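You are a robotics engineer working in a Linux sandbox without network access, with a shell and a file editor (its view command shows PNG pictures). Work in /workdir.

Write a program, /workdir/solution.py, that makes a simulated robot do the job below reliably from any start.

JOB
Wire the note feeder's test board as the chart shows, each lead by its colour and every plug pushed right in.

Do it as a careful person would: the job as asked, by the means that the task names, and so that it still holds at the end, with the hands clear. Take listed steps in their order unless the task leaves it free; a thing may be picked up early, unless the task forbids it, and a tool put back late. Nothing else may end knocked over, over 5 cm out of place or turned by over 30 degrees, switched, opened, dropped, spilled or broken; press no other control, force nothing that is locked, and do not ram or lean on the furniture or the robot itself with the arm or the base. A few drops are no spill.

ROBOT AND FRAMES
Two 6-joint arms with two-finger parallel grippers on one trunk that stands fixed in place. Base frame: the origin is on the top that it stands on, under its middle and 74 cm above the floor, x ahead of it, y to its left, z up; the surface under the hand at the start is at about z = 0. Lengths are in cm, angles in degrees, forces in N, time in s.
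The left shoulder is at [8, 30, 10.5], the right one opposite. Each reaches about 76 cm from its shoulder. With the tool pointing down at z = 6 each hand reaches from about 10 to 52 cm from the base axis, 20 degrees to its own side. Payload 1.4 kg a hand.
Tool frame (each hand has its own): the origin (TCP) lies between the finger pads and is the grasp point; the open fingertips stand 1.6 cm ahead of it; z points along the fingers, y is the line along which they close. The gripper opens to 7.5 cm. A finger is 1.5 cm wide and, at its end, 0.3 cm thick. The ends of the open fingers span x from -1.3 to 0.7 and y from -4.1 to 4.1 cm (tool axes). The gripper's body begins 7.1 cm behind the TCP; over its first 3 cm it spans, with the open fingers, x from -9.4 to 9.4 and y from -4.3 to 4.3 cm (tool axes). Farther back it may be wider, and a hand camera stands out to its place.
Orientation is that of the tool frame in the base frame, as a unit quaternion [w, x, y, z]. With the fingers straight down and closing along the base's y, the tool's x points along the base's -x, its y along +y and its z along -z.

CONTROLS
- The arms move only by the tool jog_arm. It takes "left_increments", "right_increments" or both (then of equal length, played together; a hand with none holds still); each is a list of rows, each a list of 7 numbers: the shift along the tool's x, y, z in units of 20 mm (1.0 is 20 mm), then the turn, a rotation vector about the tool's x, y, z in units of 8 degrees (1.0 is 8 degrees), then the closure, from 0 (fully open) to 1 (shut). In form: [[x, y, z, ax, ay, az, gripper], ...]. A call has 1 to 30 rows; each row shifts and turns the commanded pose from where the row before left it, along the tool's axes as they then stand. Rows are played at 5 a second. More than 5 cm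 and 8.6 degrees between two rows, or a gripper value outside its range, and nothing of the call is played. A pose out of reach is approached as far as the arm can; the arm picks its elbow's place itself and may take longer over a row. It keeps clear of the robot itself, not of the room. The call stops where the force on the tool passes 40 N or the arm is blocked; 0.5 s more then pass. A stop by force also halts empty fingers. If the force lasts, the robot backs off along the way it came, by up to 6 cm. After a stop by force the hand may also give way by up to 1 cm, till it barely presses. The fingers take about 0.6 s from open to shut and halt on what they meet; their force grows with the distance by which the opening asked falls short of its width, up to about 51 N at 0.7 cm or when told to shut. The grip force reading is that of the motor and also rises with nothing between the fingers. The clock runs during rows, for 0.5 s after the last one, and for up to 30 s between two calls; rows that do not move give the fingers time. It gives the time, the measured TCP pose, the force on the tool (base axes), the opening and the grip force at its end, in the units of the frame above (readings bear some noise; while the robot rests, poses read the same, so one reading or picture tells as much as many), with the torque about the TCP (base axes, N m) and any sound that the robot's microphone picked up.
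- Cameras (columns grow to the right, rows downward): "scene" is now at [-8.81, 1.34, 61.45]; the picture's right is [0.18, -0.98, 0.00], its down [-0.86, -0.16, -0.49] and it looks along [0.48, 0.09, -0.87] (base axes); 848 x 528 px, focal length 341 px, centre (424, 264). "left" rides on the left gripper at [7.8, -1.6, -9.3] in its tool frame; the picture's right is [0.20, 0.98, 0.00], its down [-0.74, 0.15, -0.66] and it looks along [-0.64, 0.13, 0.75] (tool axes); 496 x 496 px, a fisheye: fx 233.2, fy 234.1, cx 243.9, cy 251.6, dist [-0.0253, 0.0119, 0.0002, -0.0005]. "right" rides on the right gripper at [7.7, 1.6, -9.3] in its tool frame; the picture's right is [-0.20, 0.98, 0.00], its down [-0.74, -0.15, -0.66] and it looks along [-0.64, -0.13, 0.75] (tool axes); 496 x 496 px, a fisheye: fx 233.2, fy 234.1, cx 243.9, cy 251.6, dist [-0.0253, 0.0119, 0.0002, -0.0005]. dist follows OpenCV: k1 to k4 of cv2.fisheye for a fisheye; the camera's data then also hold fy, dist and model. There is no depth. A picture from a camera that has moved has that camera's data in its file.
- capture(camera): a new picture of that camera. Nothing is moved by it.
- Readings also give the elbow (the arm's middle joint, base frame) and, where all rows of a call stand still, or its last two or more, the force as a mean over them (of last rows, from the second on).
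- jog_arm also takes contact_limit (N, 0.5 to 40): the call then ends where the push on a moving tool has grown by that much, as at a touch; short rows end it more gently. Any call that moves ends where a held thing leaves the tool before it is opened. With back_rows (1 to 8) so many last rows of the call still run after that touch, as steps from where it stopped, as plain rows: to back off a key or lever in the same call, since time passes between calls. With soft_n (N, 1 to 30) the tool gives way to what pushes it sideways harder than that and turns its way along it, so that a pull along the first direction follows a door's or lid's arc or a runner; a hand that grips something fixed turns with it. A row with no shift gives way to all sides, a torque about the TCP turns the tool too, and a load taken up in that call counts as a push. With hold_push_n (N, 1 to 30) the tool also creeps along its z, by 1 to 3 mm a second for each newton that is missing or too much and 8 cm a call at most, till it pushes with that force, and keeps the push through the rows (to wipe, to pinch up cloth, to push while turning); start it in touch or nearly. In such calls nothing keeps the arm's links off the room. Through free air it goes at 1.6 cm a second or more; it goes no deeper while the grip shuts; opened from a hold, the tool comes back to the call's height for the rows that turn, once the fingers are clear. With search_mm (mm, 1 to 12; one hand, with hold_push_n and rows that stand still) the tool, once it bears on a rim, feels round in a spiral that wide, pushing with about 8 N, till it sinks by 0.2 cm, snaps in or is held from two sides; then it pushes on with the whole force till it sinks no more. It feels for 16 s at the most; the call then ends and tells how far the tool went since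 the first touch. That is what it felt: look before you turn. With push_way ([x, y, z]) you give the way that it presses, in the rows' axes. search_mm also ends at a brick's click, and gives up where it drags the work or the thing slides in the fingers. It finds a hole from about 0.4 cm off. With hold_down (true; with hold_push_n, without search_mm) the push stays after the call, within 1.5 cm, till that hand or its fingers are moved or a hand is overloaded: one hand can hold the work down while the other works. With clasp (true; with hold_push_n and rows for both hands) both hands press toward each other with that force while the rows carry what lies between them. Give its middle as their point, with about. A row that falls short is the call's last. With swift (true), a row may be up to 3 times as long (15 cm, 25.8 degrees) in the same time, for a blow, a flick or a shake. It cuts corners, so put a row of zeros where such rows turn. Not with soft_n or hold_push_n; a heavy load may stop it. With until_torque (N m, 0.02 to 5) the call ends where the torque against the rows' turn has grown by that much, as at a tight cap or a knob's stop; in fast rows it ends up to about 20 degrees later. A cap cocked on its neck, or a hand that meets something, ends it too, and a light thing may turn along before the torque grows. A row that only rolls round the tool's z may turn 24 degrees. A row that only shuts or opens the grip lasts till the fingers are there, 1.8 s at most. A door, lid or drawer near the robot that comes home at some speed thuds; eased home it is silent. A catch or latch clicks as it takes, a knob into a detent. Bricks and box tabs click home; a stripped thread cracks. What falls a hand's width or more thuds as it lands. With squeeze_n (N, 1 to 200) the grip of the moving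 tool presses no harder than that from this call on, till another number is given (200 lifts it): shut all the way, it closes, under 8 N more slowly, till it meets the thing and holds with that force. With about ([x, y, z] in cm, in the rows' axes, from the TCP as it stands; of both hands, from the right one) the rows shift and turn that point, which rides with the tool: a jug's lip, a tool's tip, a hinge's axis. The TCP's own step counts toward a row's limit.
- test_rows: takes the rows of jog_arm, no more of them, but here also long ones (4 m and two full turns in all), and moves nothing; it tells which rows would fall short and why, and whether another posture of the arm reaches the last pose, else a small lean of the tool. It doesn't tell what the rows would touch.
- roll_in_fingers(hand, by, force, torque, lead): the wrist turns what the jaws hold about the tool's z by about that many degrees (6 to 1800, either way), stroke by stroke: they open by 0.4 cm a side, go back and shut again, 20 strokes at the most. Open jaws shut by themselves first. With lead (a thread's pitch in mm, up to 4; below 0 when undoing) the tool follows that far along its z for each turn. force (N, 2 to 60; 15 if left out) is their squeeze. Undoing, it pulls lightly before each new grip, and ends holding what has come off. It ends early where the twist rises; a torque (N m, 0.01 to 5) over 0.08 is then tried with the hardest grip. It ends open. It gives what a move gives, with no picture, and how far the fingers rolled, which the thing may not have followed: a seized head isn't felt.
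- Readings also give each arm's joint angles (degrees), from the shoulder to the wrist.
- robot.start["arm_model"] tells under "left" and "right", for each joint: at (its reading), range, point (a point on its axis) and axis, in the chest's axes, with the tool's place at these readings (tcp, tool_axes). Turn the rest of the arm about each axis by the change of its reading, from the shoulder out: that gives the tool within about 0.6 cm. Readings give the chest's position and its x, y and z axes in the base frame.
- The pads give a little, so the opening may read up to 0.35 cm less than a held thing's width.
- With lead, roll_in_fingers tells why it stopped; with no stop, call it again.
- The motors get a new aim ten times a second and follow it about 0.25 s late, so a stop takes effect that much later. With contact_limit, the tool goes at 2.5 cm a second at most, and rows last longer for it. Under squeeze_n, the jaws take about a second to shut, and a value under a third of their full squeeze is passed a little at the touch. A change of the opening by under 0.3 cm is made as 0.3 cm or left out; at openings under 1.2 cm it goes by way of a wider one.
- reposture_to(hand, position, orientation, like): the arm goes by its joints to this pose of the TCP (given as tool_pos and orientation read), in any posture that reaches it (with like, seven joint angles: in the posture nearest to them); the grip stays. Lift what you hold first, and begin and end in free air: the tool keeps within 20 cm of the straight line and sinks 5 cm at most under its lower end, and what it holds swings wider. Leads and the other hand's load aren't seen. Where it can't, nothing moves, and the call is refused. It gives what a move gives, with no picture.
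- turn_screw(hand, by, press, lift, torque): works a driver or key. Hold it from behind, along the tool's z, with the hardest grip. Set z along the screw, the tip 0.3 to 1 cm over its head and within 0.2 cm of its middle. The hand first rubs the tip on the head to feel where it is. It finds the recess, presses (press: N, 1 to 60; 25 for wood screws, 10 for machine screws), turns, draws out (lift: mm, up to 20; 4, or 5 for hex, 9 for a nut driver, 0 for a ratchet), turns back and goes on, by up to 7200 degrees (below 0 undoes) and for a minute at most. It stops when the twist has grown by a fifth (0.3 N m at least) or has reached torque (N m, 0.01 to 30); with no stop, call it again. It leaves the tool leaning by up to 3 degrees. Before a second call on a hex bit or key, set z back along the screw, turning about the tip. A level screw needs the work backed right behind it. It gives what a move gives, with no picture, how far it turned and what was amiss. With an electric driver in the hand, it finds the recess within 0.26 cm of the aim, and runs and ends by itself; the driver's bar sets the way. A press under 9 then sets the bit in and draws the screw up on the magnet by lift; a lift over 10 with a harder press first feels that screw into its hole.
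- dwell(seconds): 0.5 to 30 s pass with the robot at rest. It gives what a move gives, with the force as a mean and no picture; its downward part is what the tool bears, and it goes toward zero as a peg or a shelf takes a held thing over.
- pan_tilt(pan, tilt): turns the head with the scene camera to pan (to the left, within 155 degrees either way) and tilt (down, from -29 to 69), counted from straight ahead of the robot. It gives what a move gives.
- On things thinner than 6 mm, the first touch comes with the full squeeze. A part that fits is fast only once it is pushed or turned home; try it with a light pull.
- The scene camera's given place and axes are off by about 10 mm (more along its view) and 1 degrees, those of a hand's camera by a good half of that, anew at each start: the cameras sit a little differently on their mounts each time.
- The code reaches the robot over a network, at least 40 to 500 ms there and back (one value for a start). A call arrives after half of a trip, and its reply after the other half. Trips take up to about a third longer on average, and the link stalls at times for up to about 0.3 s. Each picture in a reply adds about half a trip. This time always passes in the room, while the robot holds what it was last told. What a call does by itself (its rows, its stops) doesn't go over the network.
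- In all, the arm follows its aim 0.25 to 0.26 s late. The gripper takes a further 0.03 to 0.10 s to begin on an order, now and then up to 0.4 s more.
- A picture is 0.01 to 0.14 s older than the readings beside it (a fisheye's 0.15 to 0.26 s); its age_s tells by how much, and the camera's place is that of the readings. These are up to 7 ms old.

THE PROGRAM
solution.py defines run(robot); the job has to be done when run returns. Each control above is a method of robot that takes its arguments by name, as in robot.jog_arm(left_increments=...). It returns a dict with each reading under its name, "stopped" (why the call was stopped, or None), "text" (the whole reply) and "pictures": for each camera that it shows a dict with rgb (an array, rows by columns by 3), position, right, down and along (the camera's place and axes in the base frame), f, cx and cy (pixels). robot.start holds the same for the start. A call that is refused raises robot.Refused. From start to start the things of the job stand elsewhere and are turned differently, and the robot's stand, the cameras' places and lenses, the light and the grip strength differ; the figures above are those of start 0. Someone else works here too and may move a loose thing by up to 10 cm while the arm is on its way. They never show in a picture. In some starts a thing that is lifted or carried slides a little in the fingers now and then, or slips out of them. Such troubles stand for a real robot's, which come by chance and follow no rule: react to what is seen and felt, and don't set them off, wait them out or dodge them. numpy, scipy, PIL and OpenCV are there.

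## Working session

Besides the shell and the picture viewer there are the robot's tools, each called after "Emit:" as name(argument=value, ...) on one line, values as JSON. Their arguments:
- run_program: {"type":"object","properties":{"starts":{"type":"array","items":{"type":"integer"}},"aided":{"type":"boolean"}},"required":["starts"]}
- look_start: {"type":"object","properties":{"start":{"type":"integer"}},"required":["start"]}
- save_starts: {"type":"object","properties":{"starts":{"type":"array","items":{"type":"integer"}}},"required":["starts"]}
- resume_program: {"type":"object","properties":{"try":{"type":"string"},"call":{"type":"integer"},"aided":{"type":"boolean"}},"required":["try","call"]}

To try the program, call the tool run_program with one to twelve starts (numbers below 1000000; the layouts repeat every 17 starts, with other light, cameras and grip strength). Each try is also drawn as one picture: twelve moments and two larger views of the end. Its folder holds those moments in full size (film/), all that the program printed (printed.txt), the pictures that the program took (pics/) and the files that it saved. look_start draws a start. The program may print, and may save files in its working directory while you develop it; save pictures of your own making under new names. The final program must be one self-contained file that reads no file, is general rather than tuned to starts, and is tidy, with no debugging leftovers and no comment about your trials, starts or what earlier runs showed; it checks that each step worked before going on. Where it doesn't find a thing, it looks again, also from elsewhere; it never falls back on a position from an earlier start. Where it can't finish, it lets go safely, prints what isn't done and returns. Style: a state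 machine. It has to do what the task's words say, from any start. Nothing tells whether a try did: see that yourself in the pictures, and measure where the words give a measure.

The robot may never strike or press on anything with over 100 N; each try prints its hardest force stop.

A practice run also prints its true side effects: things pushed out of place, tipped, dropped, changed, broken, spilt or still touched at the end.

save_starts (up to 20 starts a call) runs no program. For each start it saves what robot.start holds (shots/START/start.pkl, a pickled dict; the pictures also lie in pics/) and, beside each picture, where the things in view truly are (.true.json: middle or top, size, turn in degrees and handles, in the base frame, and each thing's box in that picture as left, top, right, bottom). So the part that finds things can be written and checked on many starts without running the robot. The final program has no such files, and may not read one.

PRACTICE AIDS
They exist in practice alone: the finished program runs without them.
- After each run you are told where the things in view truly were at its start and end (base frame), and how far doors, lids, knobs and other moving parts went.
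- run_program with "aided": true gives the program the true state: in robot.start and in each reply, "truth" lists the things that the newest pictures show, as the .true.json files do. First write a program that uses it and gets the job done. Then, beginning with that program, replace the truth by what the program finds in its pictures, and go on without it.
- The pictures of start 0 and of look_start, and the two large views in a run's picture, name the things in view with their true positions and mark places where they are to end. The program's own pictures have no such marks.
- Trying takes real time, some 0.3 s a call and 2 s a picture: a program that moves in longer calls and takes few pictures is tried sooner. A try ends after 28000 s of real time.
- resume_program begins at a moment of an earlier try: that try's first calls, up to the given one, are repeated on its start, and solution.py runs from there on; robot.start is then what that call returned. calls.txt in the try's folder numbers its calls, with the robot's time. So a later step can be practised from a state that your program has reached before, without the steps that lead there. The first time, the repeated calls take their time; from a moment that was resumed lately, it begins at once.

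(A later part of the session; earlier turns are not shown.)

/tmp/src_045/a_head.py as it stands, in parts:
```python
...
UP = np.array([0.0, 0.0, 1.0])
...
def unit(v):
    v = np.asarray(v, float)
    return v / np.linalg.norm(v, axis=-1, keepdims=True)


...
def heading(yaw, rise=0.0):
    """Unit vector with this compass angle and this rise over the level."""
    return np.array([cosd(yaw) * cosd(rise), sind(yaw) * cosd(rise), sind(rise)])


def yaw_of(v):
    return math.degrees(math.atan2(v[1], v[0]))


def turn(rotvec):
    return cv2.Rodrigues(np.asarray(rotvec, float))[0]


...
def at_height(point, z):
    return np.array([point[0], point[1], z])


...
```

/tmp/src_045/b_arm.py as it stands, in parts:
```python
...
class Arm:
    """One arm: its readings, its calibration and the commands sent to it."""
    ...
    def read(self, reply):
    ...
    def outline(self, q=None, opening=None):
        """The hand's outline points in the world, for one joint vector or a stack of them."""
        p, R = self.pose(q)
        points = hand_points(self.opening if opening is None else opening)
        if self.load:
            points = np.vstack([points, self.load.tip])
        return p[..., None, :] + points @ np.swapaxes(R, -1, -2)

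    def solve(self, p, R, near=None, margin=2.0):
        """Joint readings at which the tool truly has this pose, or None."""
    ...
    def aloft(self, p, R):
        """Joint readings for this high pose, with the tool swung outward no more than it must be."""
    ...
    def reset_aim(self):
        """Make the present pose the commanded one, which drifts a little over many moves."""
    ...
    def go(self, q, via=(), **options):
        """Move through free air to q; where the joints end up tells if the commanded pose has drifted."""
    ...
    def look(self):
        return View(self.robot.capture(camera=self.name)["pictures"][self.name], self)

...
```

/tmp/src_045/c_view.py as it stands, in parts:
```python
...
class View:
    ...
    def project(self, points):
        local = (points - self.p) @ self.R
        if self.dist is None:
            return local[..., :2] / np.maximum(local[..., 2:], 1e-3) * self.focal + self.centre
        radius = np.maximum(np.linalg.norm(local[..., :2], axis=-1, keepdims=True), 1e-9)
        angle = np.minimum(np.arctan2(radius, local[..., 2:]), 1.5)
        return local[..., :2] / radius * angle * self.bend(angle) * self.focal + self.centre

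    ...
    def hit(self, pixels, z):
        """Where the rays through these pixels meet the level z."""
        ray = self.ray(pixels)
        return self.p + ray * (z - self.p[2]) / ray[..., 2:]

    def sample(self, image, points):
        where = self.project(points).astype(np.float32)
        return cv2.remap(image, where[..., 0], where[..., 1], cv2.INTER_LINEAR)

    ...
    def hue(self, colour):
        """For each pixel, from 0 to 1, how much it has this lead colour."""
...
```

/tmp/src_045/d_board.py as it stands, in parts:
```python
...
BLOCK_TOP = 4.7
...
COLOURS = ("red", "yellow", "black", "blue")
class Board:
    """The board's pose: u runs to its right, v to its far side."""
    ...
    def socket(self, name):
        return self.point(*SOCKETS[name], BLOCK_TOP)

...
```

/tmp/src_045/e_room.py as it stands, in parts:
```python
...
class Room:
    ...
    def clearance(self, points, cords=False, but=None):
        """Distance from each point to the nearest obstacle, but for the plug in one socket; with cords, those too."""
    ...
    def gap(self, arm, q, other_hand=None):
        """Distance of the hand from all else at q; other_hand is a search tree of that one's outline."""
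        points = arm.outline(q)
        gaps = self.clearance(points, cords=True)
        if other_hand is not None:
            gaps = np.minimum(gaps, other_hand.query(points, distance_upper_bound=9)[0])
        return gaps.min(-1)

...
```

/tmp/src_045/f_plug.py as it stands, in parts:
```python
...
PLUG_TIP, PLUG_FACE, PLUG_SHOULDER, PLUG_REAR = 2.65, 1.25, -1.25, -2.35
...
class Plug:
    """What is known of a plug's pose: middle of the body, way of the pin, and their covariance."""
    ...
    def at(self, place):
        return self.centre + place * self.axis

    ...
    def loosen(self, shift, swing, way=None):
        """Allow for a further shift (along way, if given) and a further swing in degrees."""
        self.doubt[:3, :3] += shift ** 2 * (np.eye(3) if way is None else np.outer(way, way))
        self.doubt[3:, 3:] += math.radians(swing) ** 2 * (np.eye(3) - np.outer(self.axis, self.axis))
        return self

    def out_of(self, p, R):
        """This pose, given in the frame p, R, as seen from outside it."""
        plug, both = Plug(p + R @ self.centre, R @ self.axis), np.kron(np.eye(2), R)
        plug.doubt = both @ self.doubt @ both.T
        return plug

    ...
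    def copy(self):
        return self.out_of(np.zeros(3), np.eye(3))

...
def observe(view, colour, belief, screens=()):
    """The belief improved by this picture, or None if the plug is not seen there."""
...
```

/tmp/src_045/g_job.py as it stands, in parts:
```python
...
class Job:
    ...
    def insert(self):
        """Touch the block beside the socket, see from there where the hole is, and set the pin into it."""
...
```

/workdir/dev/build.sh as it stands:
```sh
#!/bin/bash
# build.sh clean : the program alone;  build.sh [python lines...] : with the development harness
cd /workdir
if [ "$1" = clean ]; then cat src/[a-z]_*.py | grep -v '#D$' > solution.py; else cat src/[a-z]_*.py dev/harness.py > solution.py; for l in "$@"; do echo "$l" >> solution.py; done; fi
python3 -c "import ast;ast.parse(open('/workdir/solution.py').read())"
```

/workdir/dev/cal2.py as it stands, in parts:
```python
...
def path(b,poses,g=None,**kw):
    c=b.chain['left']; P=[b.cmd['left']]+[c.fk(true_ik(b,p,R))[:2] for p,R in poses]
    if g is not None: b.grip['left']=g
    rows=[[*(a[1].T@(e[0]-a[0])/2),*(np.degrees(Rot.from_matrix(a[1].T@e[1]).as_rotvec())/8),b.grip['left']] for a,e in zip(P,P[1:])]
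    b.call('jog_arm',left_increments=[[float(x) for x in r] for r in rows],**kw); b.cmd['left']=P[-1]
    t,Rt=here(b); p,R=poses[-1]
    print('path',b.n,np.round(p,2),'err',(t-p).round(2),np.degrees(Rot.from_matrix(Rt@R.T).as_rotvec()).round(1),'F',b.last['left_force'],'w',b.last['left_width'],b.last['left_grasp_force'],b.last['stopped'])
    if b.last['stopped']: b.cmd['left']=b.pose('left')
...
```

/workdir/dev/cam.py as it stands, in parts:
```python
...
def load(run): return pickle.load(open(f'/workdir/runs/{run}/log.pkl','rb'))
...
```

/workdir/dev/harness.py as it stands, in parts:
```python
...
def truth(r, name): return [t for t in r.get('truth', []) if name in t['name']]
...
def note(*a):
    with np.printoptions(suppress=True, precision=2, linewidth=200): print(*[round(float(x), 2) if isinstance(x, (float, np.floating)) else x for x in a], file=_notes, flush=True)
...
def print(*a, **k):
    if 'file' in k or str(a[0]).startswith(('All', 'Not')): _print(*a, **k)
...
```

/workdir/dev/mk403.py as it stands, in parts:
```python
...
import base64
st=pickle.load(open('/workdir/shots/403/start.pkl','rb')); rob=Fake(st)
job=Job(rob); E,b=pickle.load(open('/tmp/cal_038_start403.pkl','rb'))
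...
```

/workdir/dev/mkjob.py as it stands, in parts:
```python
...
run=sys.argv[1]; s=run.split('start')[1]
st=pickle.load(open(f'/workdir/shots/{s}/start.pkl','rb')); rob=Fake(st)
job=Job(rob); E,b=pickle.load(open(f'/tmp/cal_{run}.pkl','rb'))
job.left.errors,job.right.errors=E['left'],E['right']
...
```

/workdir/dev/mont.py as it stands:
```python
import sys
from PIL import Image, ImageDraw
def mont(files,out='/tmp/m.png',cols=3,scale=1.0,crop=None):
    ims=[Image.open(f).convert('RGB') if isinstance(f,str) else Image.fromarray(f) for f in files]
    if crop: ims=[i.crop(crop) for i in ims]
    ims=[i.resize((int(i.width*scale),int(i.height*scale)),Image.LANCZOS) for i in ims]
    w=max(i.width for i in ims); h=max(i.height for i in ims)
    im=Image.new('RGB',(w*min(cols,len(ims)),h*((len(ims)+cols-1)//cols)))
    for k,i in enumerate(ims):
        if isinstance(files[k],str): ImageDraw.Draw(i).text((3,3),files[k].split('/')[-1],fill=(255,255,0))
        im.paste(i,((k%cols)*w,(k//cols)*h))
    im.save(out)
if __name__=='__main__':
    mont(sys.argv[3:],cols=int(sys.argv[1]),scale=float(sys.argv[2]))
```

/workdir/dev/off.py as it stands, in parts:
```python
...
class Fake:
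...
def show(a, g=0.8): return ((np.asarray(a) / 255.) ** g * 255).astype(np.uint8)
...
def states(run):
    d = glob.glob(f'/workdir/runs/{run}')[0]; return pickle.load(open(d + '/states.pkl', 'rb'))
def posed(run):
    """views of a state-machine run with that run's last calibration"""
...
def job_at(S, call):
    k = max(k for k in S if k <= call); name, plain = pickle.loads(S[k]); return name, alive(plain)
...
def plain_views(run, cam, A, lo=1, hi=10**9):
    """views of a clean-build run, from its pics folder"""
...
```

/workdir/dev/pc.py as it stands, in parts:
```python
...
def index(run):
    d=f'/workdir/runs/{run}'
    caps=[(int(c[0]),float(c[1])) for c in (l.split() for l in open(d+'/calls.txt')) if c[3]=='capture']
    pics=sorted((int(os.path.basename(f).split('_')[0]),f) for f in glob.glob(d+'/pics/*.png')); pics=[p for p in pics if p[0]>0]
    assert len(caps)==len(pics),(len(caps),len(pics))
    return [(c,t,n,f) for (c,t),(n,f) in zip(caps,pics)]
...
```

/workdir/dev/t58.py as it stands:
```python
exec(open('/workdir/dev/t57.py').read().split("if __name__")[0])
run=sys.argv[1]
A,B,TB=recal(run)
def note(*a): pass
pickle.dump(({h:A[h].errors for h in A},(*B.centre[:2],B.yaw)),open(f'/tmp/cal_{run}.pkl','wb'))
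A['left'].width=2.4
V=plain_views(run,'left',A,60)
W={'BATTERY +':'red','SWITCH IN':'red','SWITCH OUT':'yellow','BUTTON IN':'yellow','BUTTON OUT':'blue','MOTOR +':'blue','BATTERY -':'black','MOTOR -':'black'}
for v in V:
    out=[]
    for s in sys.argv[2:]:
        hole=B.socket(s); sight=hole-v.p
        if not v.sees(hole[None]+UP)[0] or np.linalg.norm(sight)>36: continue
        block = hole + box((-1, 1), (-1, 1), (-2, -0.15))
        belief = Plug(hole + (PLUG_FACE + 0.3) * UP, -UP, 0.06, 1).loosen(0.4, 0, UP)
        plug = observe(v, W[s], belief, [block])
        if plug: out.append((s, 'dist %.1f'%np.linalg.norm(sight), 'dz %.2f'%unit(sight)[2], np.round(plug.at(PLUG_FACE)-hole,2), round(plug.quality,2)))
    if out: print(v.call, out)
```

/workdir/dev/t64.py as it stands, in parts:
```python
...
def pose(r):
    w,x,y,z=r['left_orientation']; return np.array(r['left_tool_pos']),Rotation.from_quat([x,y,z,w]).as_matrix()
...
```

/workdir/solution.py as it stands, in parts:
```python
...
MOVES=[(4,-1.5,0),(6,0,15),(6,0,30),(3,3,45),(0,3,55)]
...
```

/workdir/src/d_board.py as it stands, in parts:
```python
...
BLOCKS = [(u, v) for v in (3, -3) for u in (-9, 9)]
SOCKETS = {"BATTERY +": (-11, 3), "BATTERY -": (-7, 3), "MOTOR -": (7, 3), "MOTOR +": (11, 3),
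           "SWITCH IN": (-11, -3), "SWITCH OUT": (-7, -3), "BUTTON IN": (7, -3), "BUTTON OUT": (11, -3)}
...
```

Emit:
resume_program(try="045_start513", call=818, aided=true)

```text
start 513: the program ran to its end; ended at 1531 s after 13 calls; force stops 0; side effects: none; picture: runs/049_start513/film.png
truly, at the start (base frame, cm): red lead middle [26.6, 5.8, 0.3]; red plug middle [35.9, 8.9, 0.6], turned 85.0 degrees; red plug middle [36.4, 4.9, 0.6], turned -79.0 degrees; yellow lead middle [26.8, 0.5, 0.3]; yellow plug middle [36.6, 1.0, 0.6], turned 78.0 degrees; yellow plug middle [35.9, -3.0, 0.6], turned -90.0 degrees; blue lead middle [40.7, 55.1, 0.3]; blue plug middle [41.2, 64.9, 0.6], turned 158.0 degrees; blue plug middle [45.1, 63.9, 0.6], turned 3.0 degrees; black lead middle [38.0, -10.7, 0.3]; black plug middle [44.7, -3.6, 0.6], turned 114.0 degrees; black plug middle [47.0, -6.8, 0.6], turned -43.0 degrees; test board middle [30.9, 32.2, 3.1], turned -88.0 degrees; wiring chart middle [61.3, 26.3, 13.3], turned -90.0 degrees
truly, at the end (base frame, cm): red lead middle [34.9, 43.8, 11.9]; red plug middle [28.9, 41.2, 5.8], turned 8.0 degrees; red plug middle [34.9, 40.5, 5.8], turned -28.0 degrees; yellow lead middle [25.3, 31.8, 10.8]; yellow plug middle [26.8, 23.3, 5.8], turned 67.0 degrees; yellow plug middle [28.5, 37.2, 5.8], turned 50.0 degrees; blue lead middle [27.8, 21.0, 14.4]; blue plug middle [32.3, 18.7, 5.9], turned -16.0 degrees; blue plug middle [26.4, 19.4, 5.9], turned -100.0 degrees; black lead middle [35.3, 29.1, 11.4]; black plug middle [32.8, 22.6, 5.8], turned -26.0 degrees; black plug middle [34.4, 36.5, 5.8], turned 46.0 degrees; test board middle [30.6, 29.9, 3.0], turned -97.0 degrees;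 wiring chart middle [61.3, 26.3, 13.3], turned -90.0 degrees
```

```bash
cd /workdir; cat runs/049_start513/notes.txt; cat > dev/last.py <<'E'
"""last.py run n [scale cols]: the last n hand pictures of a run"""
import glob,os,sys,numpy as np
from PIL import Image
sys.path.insert(0,'/workdir/dev'); from mont import mont
F=sorted(glob.glob(f'/workdir/runs/{sys.argv[1]}/pics/*.png'),key=lambda f:int(os.path.basename(f).split('_')[0]))[-int(sys.argv[2]):]
s=float(sys.argv[3]) if len(sys.argv)>3 else 0.8
ims=[]
for f in F:
    x=np.array(Image.open(f).convert('RGB'))/255.
    if 'scene' not in f: x=np.rot90(x,2)
    im=Image.fromarray((x**0.7*255).astype(np.uint8)); ims.append(np.array(im.resize((int(im.width*s),int(im.height*s)),Image.LANCZOS)))
mont(ims,cols=int(sys.argv[4]) if len(sys.argv)>4 else 4,out='/tmp/m.png')
E
python3 dev/last.py 049_start513 5 0.7 5
```

```text
STATE dev_start blue BUTTON OUT call 0 t 1511.2
plain rise error [-0.1   1.72  3.07  5.32 -2.84  0.02] [-2.58  0.72 -2.53] [([32.3, 32.4, 8.3], 18)]
move 4 -1.5 0 (array([ 40.75, -34.5 , 139.02,  54.85, 109.71,  34.74]), np.float64(0.14094685632214077)) [ 0.01  0.47 -0.88]
(4, -1.5, 0) rise error [-0.32  1.63  2.94  4.66 -3.8   0.01] [-2.35  0.69 -2.31] [([30.2, 32.2, 8.3], 18)]
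move 6 0 15 (array([ 35.33, -26.04, 129.71,  67.18,  99.37,  32.05]), np.float64(0.09246544923312427)) [ 0.    0.23 -0.97]
(6, 0, 15) rise error [ 0.07 -0.65  0.39 -0.57 -0.4  -0.17] [-0.09 -0.07  0.07] [([30.6, 29.9, 3.0], 0)]
```

View /tmp/m.png

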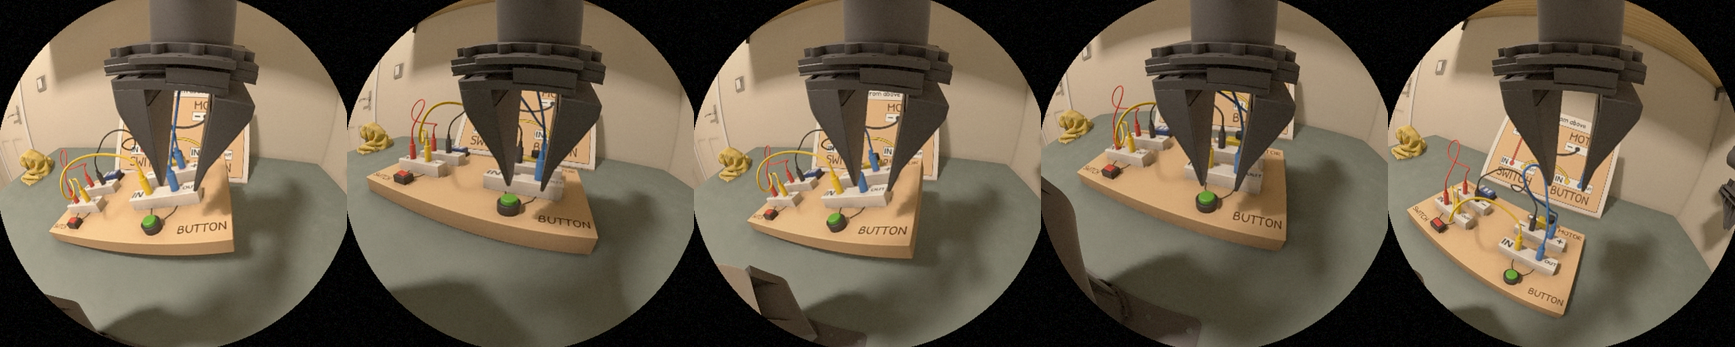

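```bash
cd /workdir; cat > /tmp/body.py <<'E'
left.reset_aim()
p0, R0 = left.pose(); q0 = left.q
ahead = unit(at_height(R0[:, 0], 0))
def test(tag):
    p, R = left.pose(); here = left.q
    for z in (15, 19, 23):
        goal = left.aloft(at_height(p, z), R)
        left.go(goal, speed=10.0, rest=0)
        err = left.pose()[0] - left.pose(goal)[0]; left.look()
        note(tag, z, 'rise error', np.degrees(left.q - goal), err, [(t['centre'], t.get('tilt')) for t in truth({'truth': self.robot.truth}, 'board')])
        if np.linalg.norm(err) > 1.5:
            left.go(q0, speed=6.0); return
    raise _Enough
test('plain')
for back, dz, pitch in MOVES:
    R = turn(math.radians(pitch) * np.cross(ahead, UP)) @ R0
    p = p0 + back * ahead + dz * UP
    q = left.solve(p, R, left.q)
    note('move', back, dz, pitch, q is not None and (np.degrees(q), room.gap(left, q), room.clearance(left.outline(q)).min()), R[:, 2] @ room.board.axes)
    if q is None: continue
    left.go(q, speed=6.0); left.look()
    test((back, dz, pitch))
raise _Enough
E
python3 dev/mkjob.py 045_start513 "done('black','yellow','red','blue'); job.todo=[]; job.colour='blue'; job.socket='BUTTON OUT'; job.hole=B.socket(job.socket); job.left.opening=2.4" "$(cat /tmp/body.py)" > /tmp/res.txt; bash dev/build.sh "MOVES=[(2,0,15),(3,0,30),(4,1,45),(7,0,30)]" "$(cat /tmp/res.txt)"
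```

```text
(no output)
```

Emit:
resume_program(try="045_start513", call=818, aided=true)

```text
start 513: the program ran to its end; ended at 1523 s after 12 calls; force stops 0; side effects: none; picture: runs/050_start513/film.png
truly, at the start (base frame, cm): red lead middle [26.6, 5.8, 0.3]; red plug middle [35.9, 8.9, 0.6], turned 85.0 degrees; red plug middle [36.4, 4.9, 0.6], turned -79.0 degrees; yellow lead middle [26.8, 0.5, 0.3]; yellow plug middle [36.6, 1.0, 0.6], turned 78.0 degrees; yellow plug middle [35.9, -3.0, 0.6], turned -90.0 degrees; blue lead middle [40.7, 55.1, 0.3]; blue plug middle [41.2, 64.9, 0.6], turned 158.0 degrees; blue plug middle [45.1, 63.9, 0.6], turned 3.0 degrees; black lead middle [38.0, -10.7, 0.3]; black plug middle [44.7, -3.6, 0.6], turned 114.0 degrees; black plug middle [47.0, -6.8, 0.6], turned -43.0 degrees; test board middle [30.9, 32.2, 3.1], turned -88.0 degrees; wiring chart middle [61.3, 26.3, 13.3], turned -90.0 degrees
truly, at the end (base frame, cm): red lead middle [35.4, 45.5, 12.0]; red plug middle [29.6, 42.6, 5.8], turned 10.0 degrees; red plug middle [35.5, 42.2, 5.8], turned -26.0 degrees; yellow lead middle [26.4, 33.0, 10.8]; yellow plug middle [28.3, 24.6, 5.8], turned 70.0 degrees; yellow plug middle [29.3, 38.6, 5.8], turned 53.0 degrees; blue lead middle [29.5, 22.5, 14.1]; blue plug middle [34.0, 20.2, 5.9], turned -13.0 degrees; blue plug middle [28.0, 20.6, 5.8], turned -99.0 degrees; black lead middle [36.5, 30.8, 11.4]; black plug middle [34.3, 24.2, 5.8], turned -23.0 degrees; black plug middle [35.3, 38.2, 5.8], turned 49.0 degrees; test board middle [31.8, 31.4, 3.0], turned -94.0 degrees; wiring chart middle [61.3, 26.3, 13.3], turned -90.0 degrees
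```

```bash
cd /workdir; cat runs/050_start513/notes.txt
```

```text
STATE dev_start blue BUTTON OUT call 0 t 1511.2
plain 15 rise error [ 0.2   1.64  2.81  3.38 -2.66 -0.09] [-2.33  0.57 -2.29] [([31.8, 31.5, 3.6], 2)]
move 2 0 15 (array([ 28.89, -18.26, 125.05,  63.21,  98.18,  25.67]), np.float64(0.8983535565641922), np.float64(1.9682393602123547)) [ 0.    0.23 -0.97]
(2, 0, 15) 15 rise error [ 0.03  0.1   0.17 -0.2   0.07 -0.12] [ 0.07 -0.04 -0.04] [([31.8, 31.4, 3.0], 0)]
(2, 0, 15) 19 rise error [ 0.06 -0.16  0.18 -0.35  0.07  0.13] [ 0.07 -0.05 -0.01] [([31.8, 31.4, 3.0], 0)]
(2, 0, 15) 23 rise error [ 0.16 -0.3   0.11  0.15  0.03  0.14] [-0.12 -0.    0.09] [([31.8, 31.4, 3.0], 0)]
```

```bash
cd /workdir; cat dev/t60.py dev/t61.py; ls -la /tmp/pecks.pkl /tmp/cal_*; ls runs | tail -40 | tr '\n' ' '; df -h /workdir | tail -1
```

```text
exec(open('/workdir/dev/off.py').read())
import re
out=[]
for d in sorted(glob.glob('/workdir/runs/03[4-7]*/log.pkl')):
    run=d.split('/')[-2]
    try: A,V,log,B,TB=posed(run); S=states(run)
    except Exception as e: print(run,e); continue
    byc={v.call:v for v in V}
    L=open(f'/workdir/runs/{run}/notes.txt').read().split('\n')
    for i,l in enumerate(L):
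        if l.startswith('    miss'):
            m=re.match(r'\s+observe (\d+) (\w+)',L[i-1])
            if not m: continue
            n=int(m[1]); v=byc[n]
            later=[k for k in S if k>n]
            if not later: continue
            name,j=job_at(S,min(later))
            hole=j.hole
            ring=find_ring(v,hole,0.4)
            off=None if ring is None else v.hit(ring,BLOCK_TOP)-hole
            keep=dict(run=run,n=n,colour=m[2],socket=j.socket,hole=hole,off=off,p=v.p,R=v.R,rgb=v.rgb,focal=v.focal,centre=v.centre,dist=v.dist,cast=v.arm.cast,todo=set(j.todo)|{m[2]},yaw=j.room.board.yaw)
            out.append(keep)
    print(run,len(out),flush=True)
pickle.dump(out,open('/tmp/pecks.pkl','wb'))
exec(open('/workdir/dev/off.py').read())
K=pickle.load(open('/tmp/pecks.pkl','rb'))
class FA: pass
def mk(k):
    v=object.__new__(View); v.rgb,v.p,v.R,v.focal,v.centre,v.dist=[k[x] for x in('rgb','p','R','focal','centre','dist')]; v.cache={}; v.arm=FA(); v.arm.cast=k['cast']; v.tag=k['n']; return v
offs=np.array([np.linalg.norm(k['off']) for k in K if k['off'] is not None]); print(len(offs),len(K),np.percentile(offs,[50,90,99,100]))
ims=[];res=[]
for k in K:
    v=mk(k); hole=k['hole']; t=yaw_of(v.p-hole)
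    row=[]
    for r in (0.85,0.95,1.05):
        arc=hole+r*np.array([[heading(t+a) for a in range(-120,121,5)]])
        own=v.sample(v.hue(k['colour']),arc).max()
        oth=max([v.sample(v.hue(c),arc).max() for c in k['todo'] if c!=k['colour']]+[0])
        row+= [own,oth]
    res.append(row)
    c=v.project(hole).round().astype(int); im=cv2.resize(show(v.rgb,0.8)[c[1]-36:c[1]+36,c[0]-36:c[0]+36],None,fx=1.45,fy=1.45,interpolation=cv2.INTER_CUBIC)
    im=np.ascontiguousarray(np.rot90(im,2)); cv2.putText(im,str(len(ims)),(1,10),0,0.35,(0,255,0)); ims.append(im)
res=np.array(res)
for c in COLOURS:
    m=np.array([k['colour']==c for k in K]); print(c,m.sum(),'\n',np.percentile(res[m],[50,90,97,100],axis=0))
for i in np.argsort(-res[:,2:4].max(1))[:14]: print(i,K[i]['run'],K[i]['n'],K[i]['colour'],K[i]['socket'],res[i],K[i]['off'])
for j,part in enumerate((ims[:132],ims[132:])):
    part=part+[0*ims[0]]*(-len(part)%12)
    Image.fromarray(np.vstack([np.hstack(part[i:i+12]) for i in range(0,len(part),12)])).save(f'/tmp/m{j}.png')
-rw-r--r-- 1 agent agent       637 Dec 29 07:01 /tmp/cal_019_start0.pkl
-rw-r--r-- 1 agent agent       637 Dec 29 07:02 /tmp/cal_019_start2.pkl
-rw-r--r-- 1 agent agent       637 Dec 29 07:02 /tmp/cal_019_start5.pkl
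-rw-r--r-- 1 agent agent       637 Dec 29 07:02 /tmp/cal_019_start8.pkl
-rw-r--r-- 1 agent agent       637 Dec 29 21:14 /tmp/cal_038_start403.pkl
-rw-r--r-- 1 agent agent       637 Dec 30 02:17 /tmp/cal_045_start513.pkl
-rw-r--r-- 1 agent agent       637 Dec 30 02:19 /tmp/cal_045_start517.pkl
-rw-r--r-- 1 agent agent       637 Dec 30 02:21 /tmp/cal_045_start521.pkl
-rw-r--r-- 1 agent agent 182450805 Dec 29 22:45 /tmp/pecks.pkl
038_start405 038_start406 038_start407 038_start408 038_start409 038_start410 038_start411 038_start412 040_start403 041_start403 042_start403 043_start403 044_start498 044_start499 044_start500 044_start501 044_start502 044_start503 044_start504 044_start505 044_start506 044_start507 044_start508 044_start509 045_start510 045_start511 045_start512 045_start513 045_start514 045_start515 045_start516 045_start517 045_start518 045_start519 045_start520 045_start521 047_start517 048_start513 049_start513 050_start513 /dev/vda        252G  8.8G   73G  11% /
```

```bash
cd /workdir; cat > dev/t65.py <<'E'
exec(open('/workdir/dev/off.py').read())
import re
out=[]
def keep(run,v,colour,hole,todo,belief):
    seen=observe(v,colour,belief)
    out.append(dict(run=run,n=v.call,colour=colour,hole=hole,seen=seen and (seen.centre,seen.axis),p=v.p,R=v.R,rgb=v.rgb,focal=v.focal,centre=v.centre,dist=v.dist,cast=v.arm.cast,todo=todo))
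for d in sorted(glob.glob('/workdir/runs/04[0-4]*/log.pkl')):
    run=d.split('/')[-2]
    try: A,V,log,B,TB=posed(run); S=states(run)
    except Exception as e: print(run,repr(e)); continue
    byc={v.call:v for v in V}
    for l in open(f'/workdir/runs/{run}/notes.txt'):
        if l.startswith('    cord'):
            n=int(l.split()[1]); v=byc[n]; name,j=job_at(S,min(k for k in S if k>=n))
            keep(run,v,j.colour,j.hole,set(j.todo),j.left.load.copy().loosen(0.1,3).out_of(*A['left'].pose(v.q)))
    print(run,len(out),flush=True)
for run,items in (('045_start521',[(157,'BATTERY -','black'),(273,'BATTERY -','black')]+[(n,'MOTOR +','blue') for n in (777,793,862,878,949,965,1094,1162,1179,1250,1265,1459,1474,1661,1676,1767,1834,1849,2005)]),):
    s=run.split('start')[1]; st=pickle.load(open(f'/workdir/shots/{s}/start.pkl','rb')); rob=Fake(st); A={h:Arm(rob,h) for h in('left','right')}
    E,b=pickle.load(open(f'/tmp/cal_{run}.pkl','rb')); B=Board(*b); A['left'].errors=E['left']; A['left'].width=1.1
    for n,sock,c in items:
        v=plain_views(run,'left',A,n,n)[0]; hole=B.socket(sock)
        keep(run,v,c,hole,{c},Plug(hole+(PLUG_FACE+1.0)*UP,-UP,0.2,3))
pickle.dump(out,open('/tmp/cords.pkl','wb'))
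E
time python3 dev/t65.py; grep -h "    cord" runs/04[0-3]*/notes.txt
```

```text
043_start403 KeyError('right')
044_start498 8
044_start499 16
044_start500 24
044_start501 32
044_start502 40
044_start503 48
044_start504 56
044_start505 64
044_start506 72
044_start507 80
044_start508 88
044_start509 96
    cord 14 {'red': 1.0, 'blue': 0.0}
    cord 30 {'red': 1.0, 'blue': 0.0}
    cord 112 {'red': 0.0, 'blue': 0.0}
    cord 207 {'red': 0.0, 'blue': 0.0}
real	0m48.502s
user	0m45.108s
sys	0m1.809s
```

```bash
cd /workdir; cat > dev/t66.py <<'E'
exec(open('/workdir/dev/off.py').read())
K=pickle.load(open('/tmp/cords.pkl','rb'))
# the true alarms of 403
st=pickle.load(open('/workdir/shots/403/start.pkl','rb')); A={h:Arm(Fake(st),h) for h in('left','right')}
E,b=pickle.load(open('/tmp/cal_038_start403.pkl','rb')); B=Board(*b); A['left'].errors=E['left']; A['left'].width=1.1
log=pickle.load(open('/workdir/runs/043_start403/log.pkl','rb'))
F=sorted(glob.glob('/workdir/runs/043_start403/pics/*_left.png'),key=lambda f:int(os.path.basename(f).split('_')[0]))
idx=[i for i,(n,kw,r) in enumerate(log) if 'left' in r.get('pictures',{})]; F=F[len(F)-len(idx):]
for c in (14,30,112):
    n=int(os.path.basename(F[idx.index(c)]).split('_')[0]); v=plain_views('043_start403','left',A,n,n)[0]; hole=B.socket('BATTERY +')
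    seen=observe(v,'red',Plug(hole+(PLUG_FACE+1.0)*UP,-UP,0.2,3))
    K.append(dict(run='043',n=c,colour='red',hole=hole,seen=seen and (seen.centre,seen.axis),p=v.p,R=v.R,rgb=v.rgb,focal=v.focal,centre=v.centre,dist=v.dist,cast=v.arm.cast,todo={'red','blue'}))
class FA: pass
def mk(k):
    v=object.__new__(View); v.rgb,v.p,v.R,v.focal,v.centre,v.dist=[k[x] for x in('rgb','p','R','focal','centre','dist')]; v.cache={}; v.arm=FA(); v.arm.cast=k['cast']; v.tag=k['n']; return v
res=[];ims=[]
for k in K:
    v=mk(k); hole=k['hole']; t=yaw_of(v.p-hole); row=[]
    c=hole
    if k['seen']:
        P=Plug(*k['seen']); c=v.hit(v.project(P.at((BLOCK_TOP-P.centre[2])/P.axis[2])),BLOCK_TOP)
        # the plug's sideways place, the hole's distance
        side=np.cross(UP,heading(t)); c=hole+side*(side@(c-hole))
    for cen,r,w in ((hole,1.05,120),(c,1.05,120),(c,1.05,100),(hole,1.05,90),(hole,1.05,75),(c,1.05,75)):
        arc=cen+r*np.array([[heading(t+a) for a in range(-w,w+1,5)]])
        row.append(max(v.sample(v.hue(col),arc).max() for col in k['todo']))
    res.append(row+[np.linalg.norm(c-hole)])
    px=v.project(hole).round().astype(int); im=cv2.resize(show(v.rgb,0.8)[px[1]-36:px[1]+36,px[0]-36:px[0]+36],None,fx=3.5,fy=3.5,interpolation=cv2.INTER_CUBIC)
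    for x in (v.project(hole+1.05*np.array([heading(t+a) for a in range(-120,121,15)]))-px+36.5)*3.5: cv2.circle(im,tuple(x.round().astype(int)),1,(0,255,0),-1)
    im=np.ascontiguousarray(np.rot90(im,2)); cv2.putText(im,f'{len(ims)}',(1,14),0,0.5,(0,255,0)); ims.append(im)
res=np.array(res)
print(np.percentile(res[:96],[50,90,97,100],axis=0))
sel=[i for i in range(len(K)) if i>=96 or res[i,:6].max()>0.55]
for i in sel: print(i,K[i]['run'],K[i]['n'],K[i]['colour'],res[i],bool(K[i]['seen']))
mont([ims[i] for i in sel],cols=7,out='/tmp/m.png')
E
python3 dev/t66.py
```

```text
[[0.   0.   0.   0.   0.   0.   0.05]
 [0.37 0.37 0.37 0.36 0.33 0.33 0.11]
 [0.54 0.56 0.56 0.54 0.53 0.54 0.17]
 [0.71 0.69 0.69 0.71 0.65 0.67 0.2 ]]
48 044_start504 129 black [0.62 0.62 0.62 0.62 0.62 0.62 0.01] True
56 044_start505 125 black [0.63 0.63 0.63 0.63 0.63 0.63 0.04] True
57 044_start505 212 black [0.71 0.69 0.69 0.71 0.65 0.67 0.04] True
96 045_start521 157 black [0.87 0.86 0.86 0.87 0.87 0.86 0.09] True
97 045_start521 273 black [0.   0.   0.   0.   0.   0.   0.01] True
98 045_start521 777 blue [0.   0.   0.   0.   0.   0.   0.09] True
99 045_start521 793 blue [0.   0.   0.   0.   0.   0.   0.04] True
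100 045_start521 862 blue [0.   0.   0.   0.   0.   0.   0.11] True
101 045_start521 878 blue [0.   0.   0.   0.   0.   0.   0.13] True
102 045_start521 949 blue [0.   0.   0.   0.   0.   0.   0.01] True
103 045_start521 965 blue [0.   0.   0.   0.   0.   0.   0.08] True
104 045_start521 1094 blue [0.   0.   0.   0.   0.   0.   0.07] True
105 045_start521 1162 blue [0.   0.   0.   0.   0.   0.   0.11] True
106 045_start521 1179 blue [1.  1.  1.  1.  1.  1.  0.1] True
107 045_start521 1250 blue [0.   0.   0.   0.   0.   0.   0.01] True
108 045_start521 1265 blue [0.05 0.   0.   0.   0.   0.   0.12] True
109 045_start521 1459 blue [0.   0.   0.   0.   0.   0.   0.09] True
110 045_start521 1474 blue [0.   0.   0.   0.   0.   0.   0.05] True
111 045_start521 1661 blue [0.   0.   0.   0.   0.   0.   0.13] True
112 045_start521 1676 blue [0. 0. 0. 0. 0. 0. 0.] True
113 045_start521 1767 blue [0.31 0.23 0.19 0.31 0.31 0.19 0.08] True
114 045_start521 1834 blue [1.   1.   1.   1.   1.   1.   0.02] True
115 045_start521 1849 blue [0.   0.   0.   0.   0.   0.   0.05] True
116 045_start521 2005 blue [0.   0.   0.   0.   0.   0.   0.04] True
117 043 14 red [1.   1.   1.   1.   1.   1.   0.01] True
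118 043 30 red [1.   1.   1.   1.   1.   1.   0.12] True
119 043 112 red [0.   0.   0.   0.   0.   0.   0.07] True
```

View /tmp/m.png

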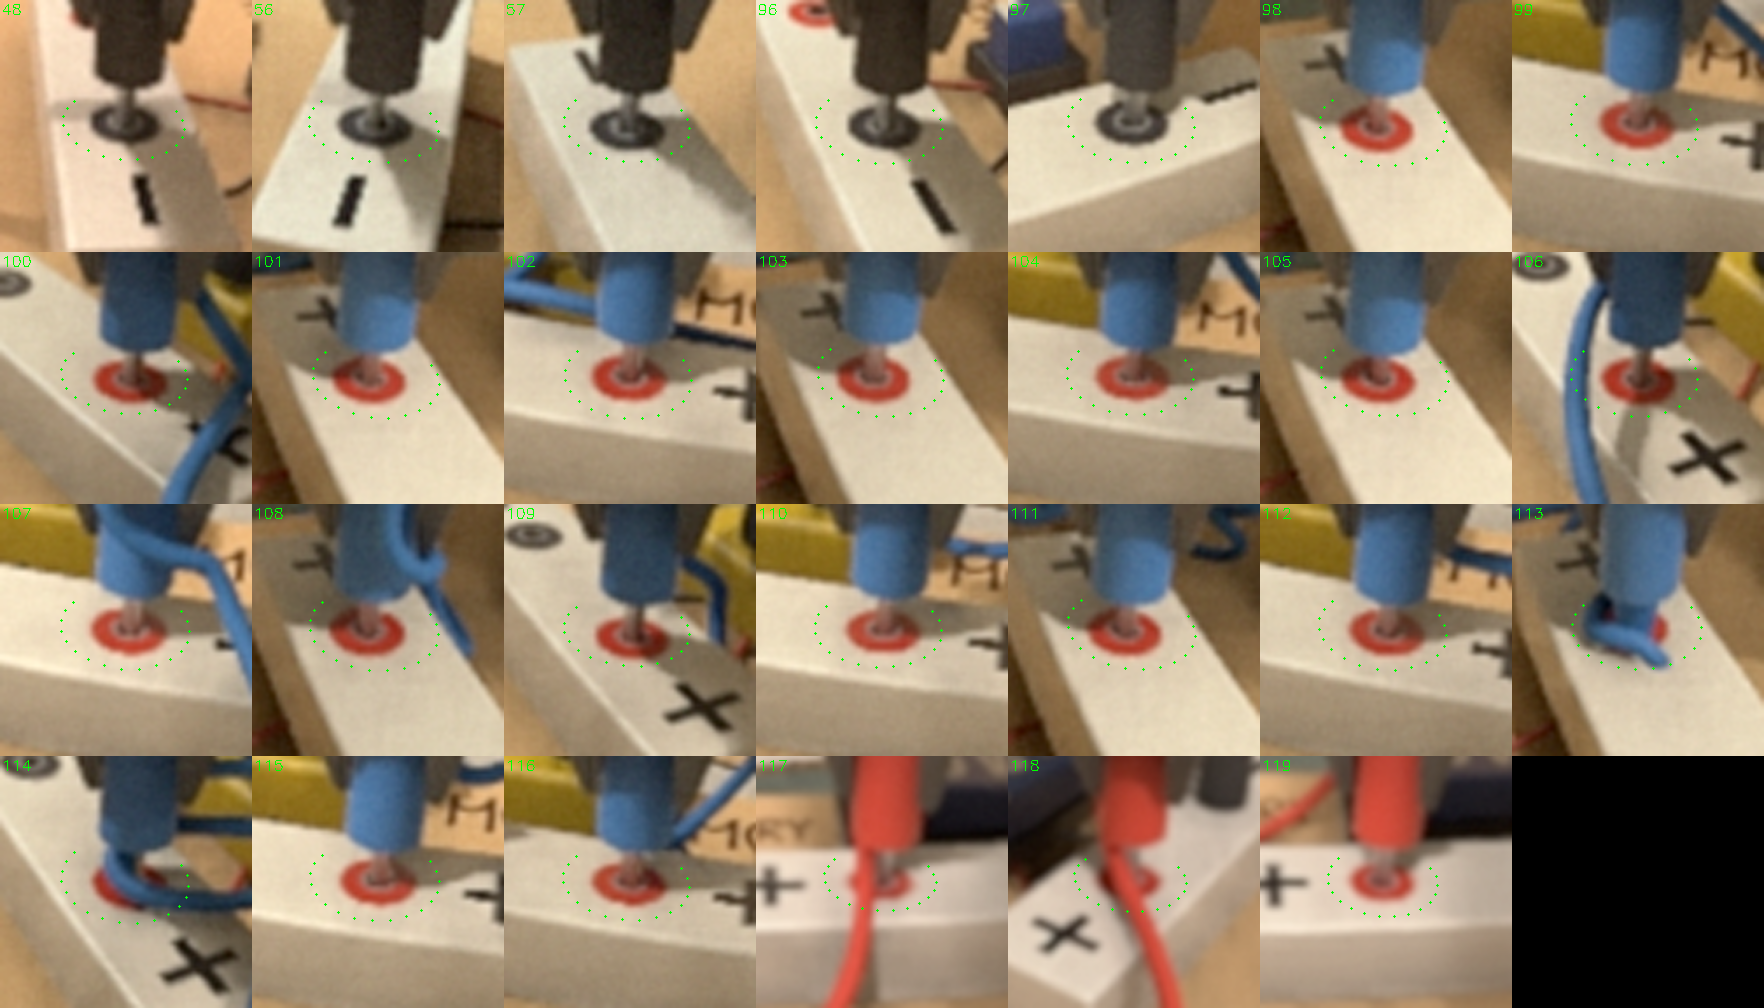

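```bash
cd /workdir; python3 - <<'E'
s=open('dev/t66.py').read()
head=s.split('res=[];ims=[]')[0]
open('dev/t67.py','w').write(head+'''
K+=pickle.load(open('/tmp/pecks.pkl','rb'))
res=[]
for k in K:
    v=mk(k); hole=k['hole']; t=yaw_of(v.p-hole)
    arc=hole+1.05*np.array([[heading(t+a) for a in range(-135,136,5)]])
    row=[v.sample(v.hue('black'),arc)[0,3:-3].max()]
    for c in COLOURS:
        h=v.sample(v.hue(c),arc)[0]
        row.append((h-ndimage.grey_opening(h,9)).max())
    res.append(row)
res=np.array(res); print(COLOURS)
rest=np.r_[:96,120:len(K)]
print(np.percentile(res[rest],[50,90,99,100],axis=0))
for i in range(96,120): print(i,K[i]['n'],K[i]['colour'],res[i])
for i in rest:
    if res[i,1:].max()>0.5: print(i,K[i]['run'],K[i]['n'],K[i]['colour'],res[i],K[i].get('off'))
''')
E
python3 dev/t67.py
```

```text
('red', 'yellow', 'black', 'blue')
[[0.12 0.   0.   0.09 0.  ]
 [0.48 0.   0.   0.25 0.  ]
 [0.83 0.11 0.   0.59 0.04]
 [0.93 0.33 0.   0.69 0.81]]
96 157 black [0.87 0.   0.   0.06 0.  ]
97 273 black [0.   0.   0.   0.93 0.  ]
98 777 blue [0.92 0.   0.   0.05 0.  ]
99 793 blue [0.95 0.   0.   0.13 0.  ]
100 862 blue [1. 0. 0. 0. 0.]
101 878 blue [1.   0.   0.   0.01 0.  ]
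102 949 blue [0.93 0.   0.   0.15 0.  ]
103 965 blue [1.   0.   0.   0.03 0.  ]
104 1094 blue [1.   0.   0.   0.02 0.  ]
105 1162 blue [0.99 0.   0.   0.03 0.  ]
106 1179 blue [1.   0.   0.   0.63 0.07]
107 1250 blue [0.98 0.   0.   0.07 0.  ]
108 1265 blue [1.   0.   0.   0.04 0.05]
109 1459 blue [0.99 0.   0.   0.32 0.  ]
110 1474 blue [1. 0. 0. 0. 0.]
111 1661 blue [1.  0.  0.  0.1 0. ]
112 1676 blue [1. 0. 0. 0. 0.]
113 1767 blue [1.   0.   0.   0.37 0.31]
114 1834 blue [1. 0. 0. 1. 1.]
115 1849 blue [1.   0.   0.   0.05 0.  ]
116 2005 blue [0.93 0.   0.   0.09 0.  ]
117 14 red [0.  1.  0.  0.6 0. ]
118 30 red [0.77 1.   0.   0.69 0.  ]
119 112 red [0. 0. 0. 0. 0.]
12 044_start499 481 red [0.51 0.   0.   0.54 0.  ] None
21 044_start500 592 red [0.05 0.33 0.   0.64 0.  ] None
52 044_start504 475 red [0.26 0.   0.   0.69 0.  ] None
53 044_start504 556 red [0.   0.06 0.   0.59 0.  ] None
60 044_start505 507 red [0.   0.   0.   0.69 0.  ] None
61 044_start505 591 red [0.   0.   0.   0.56 0.  ] None
77 044_start507 573 red [0.08 0.   0.   0.6  0.  ] None
82 044_start508 302 yellow [0.85 0.   0.   0.54 0.  ] None
305 037_start306 289 yellow [0.59 0.   0.   0.59 0.  ] [-0.05  0.08  0.  ]
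355 037_start313 683 blue [0.29 0.   0.   0.38 0.81] None
356 037_start313 685 blue [0.44 0.   0.   0.11 0.8 ] None
```

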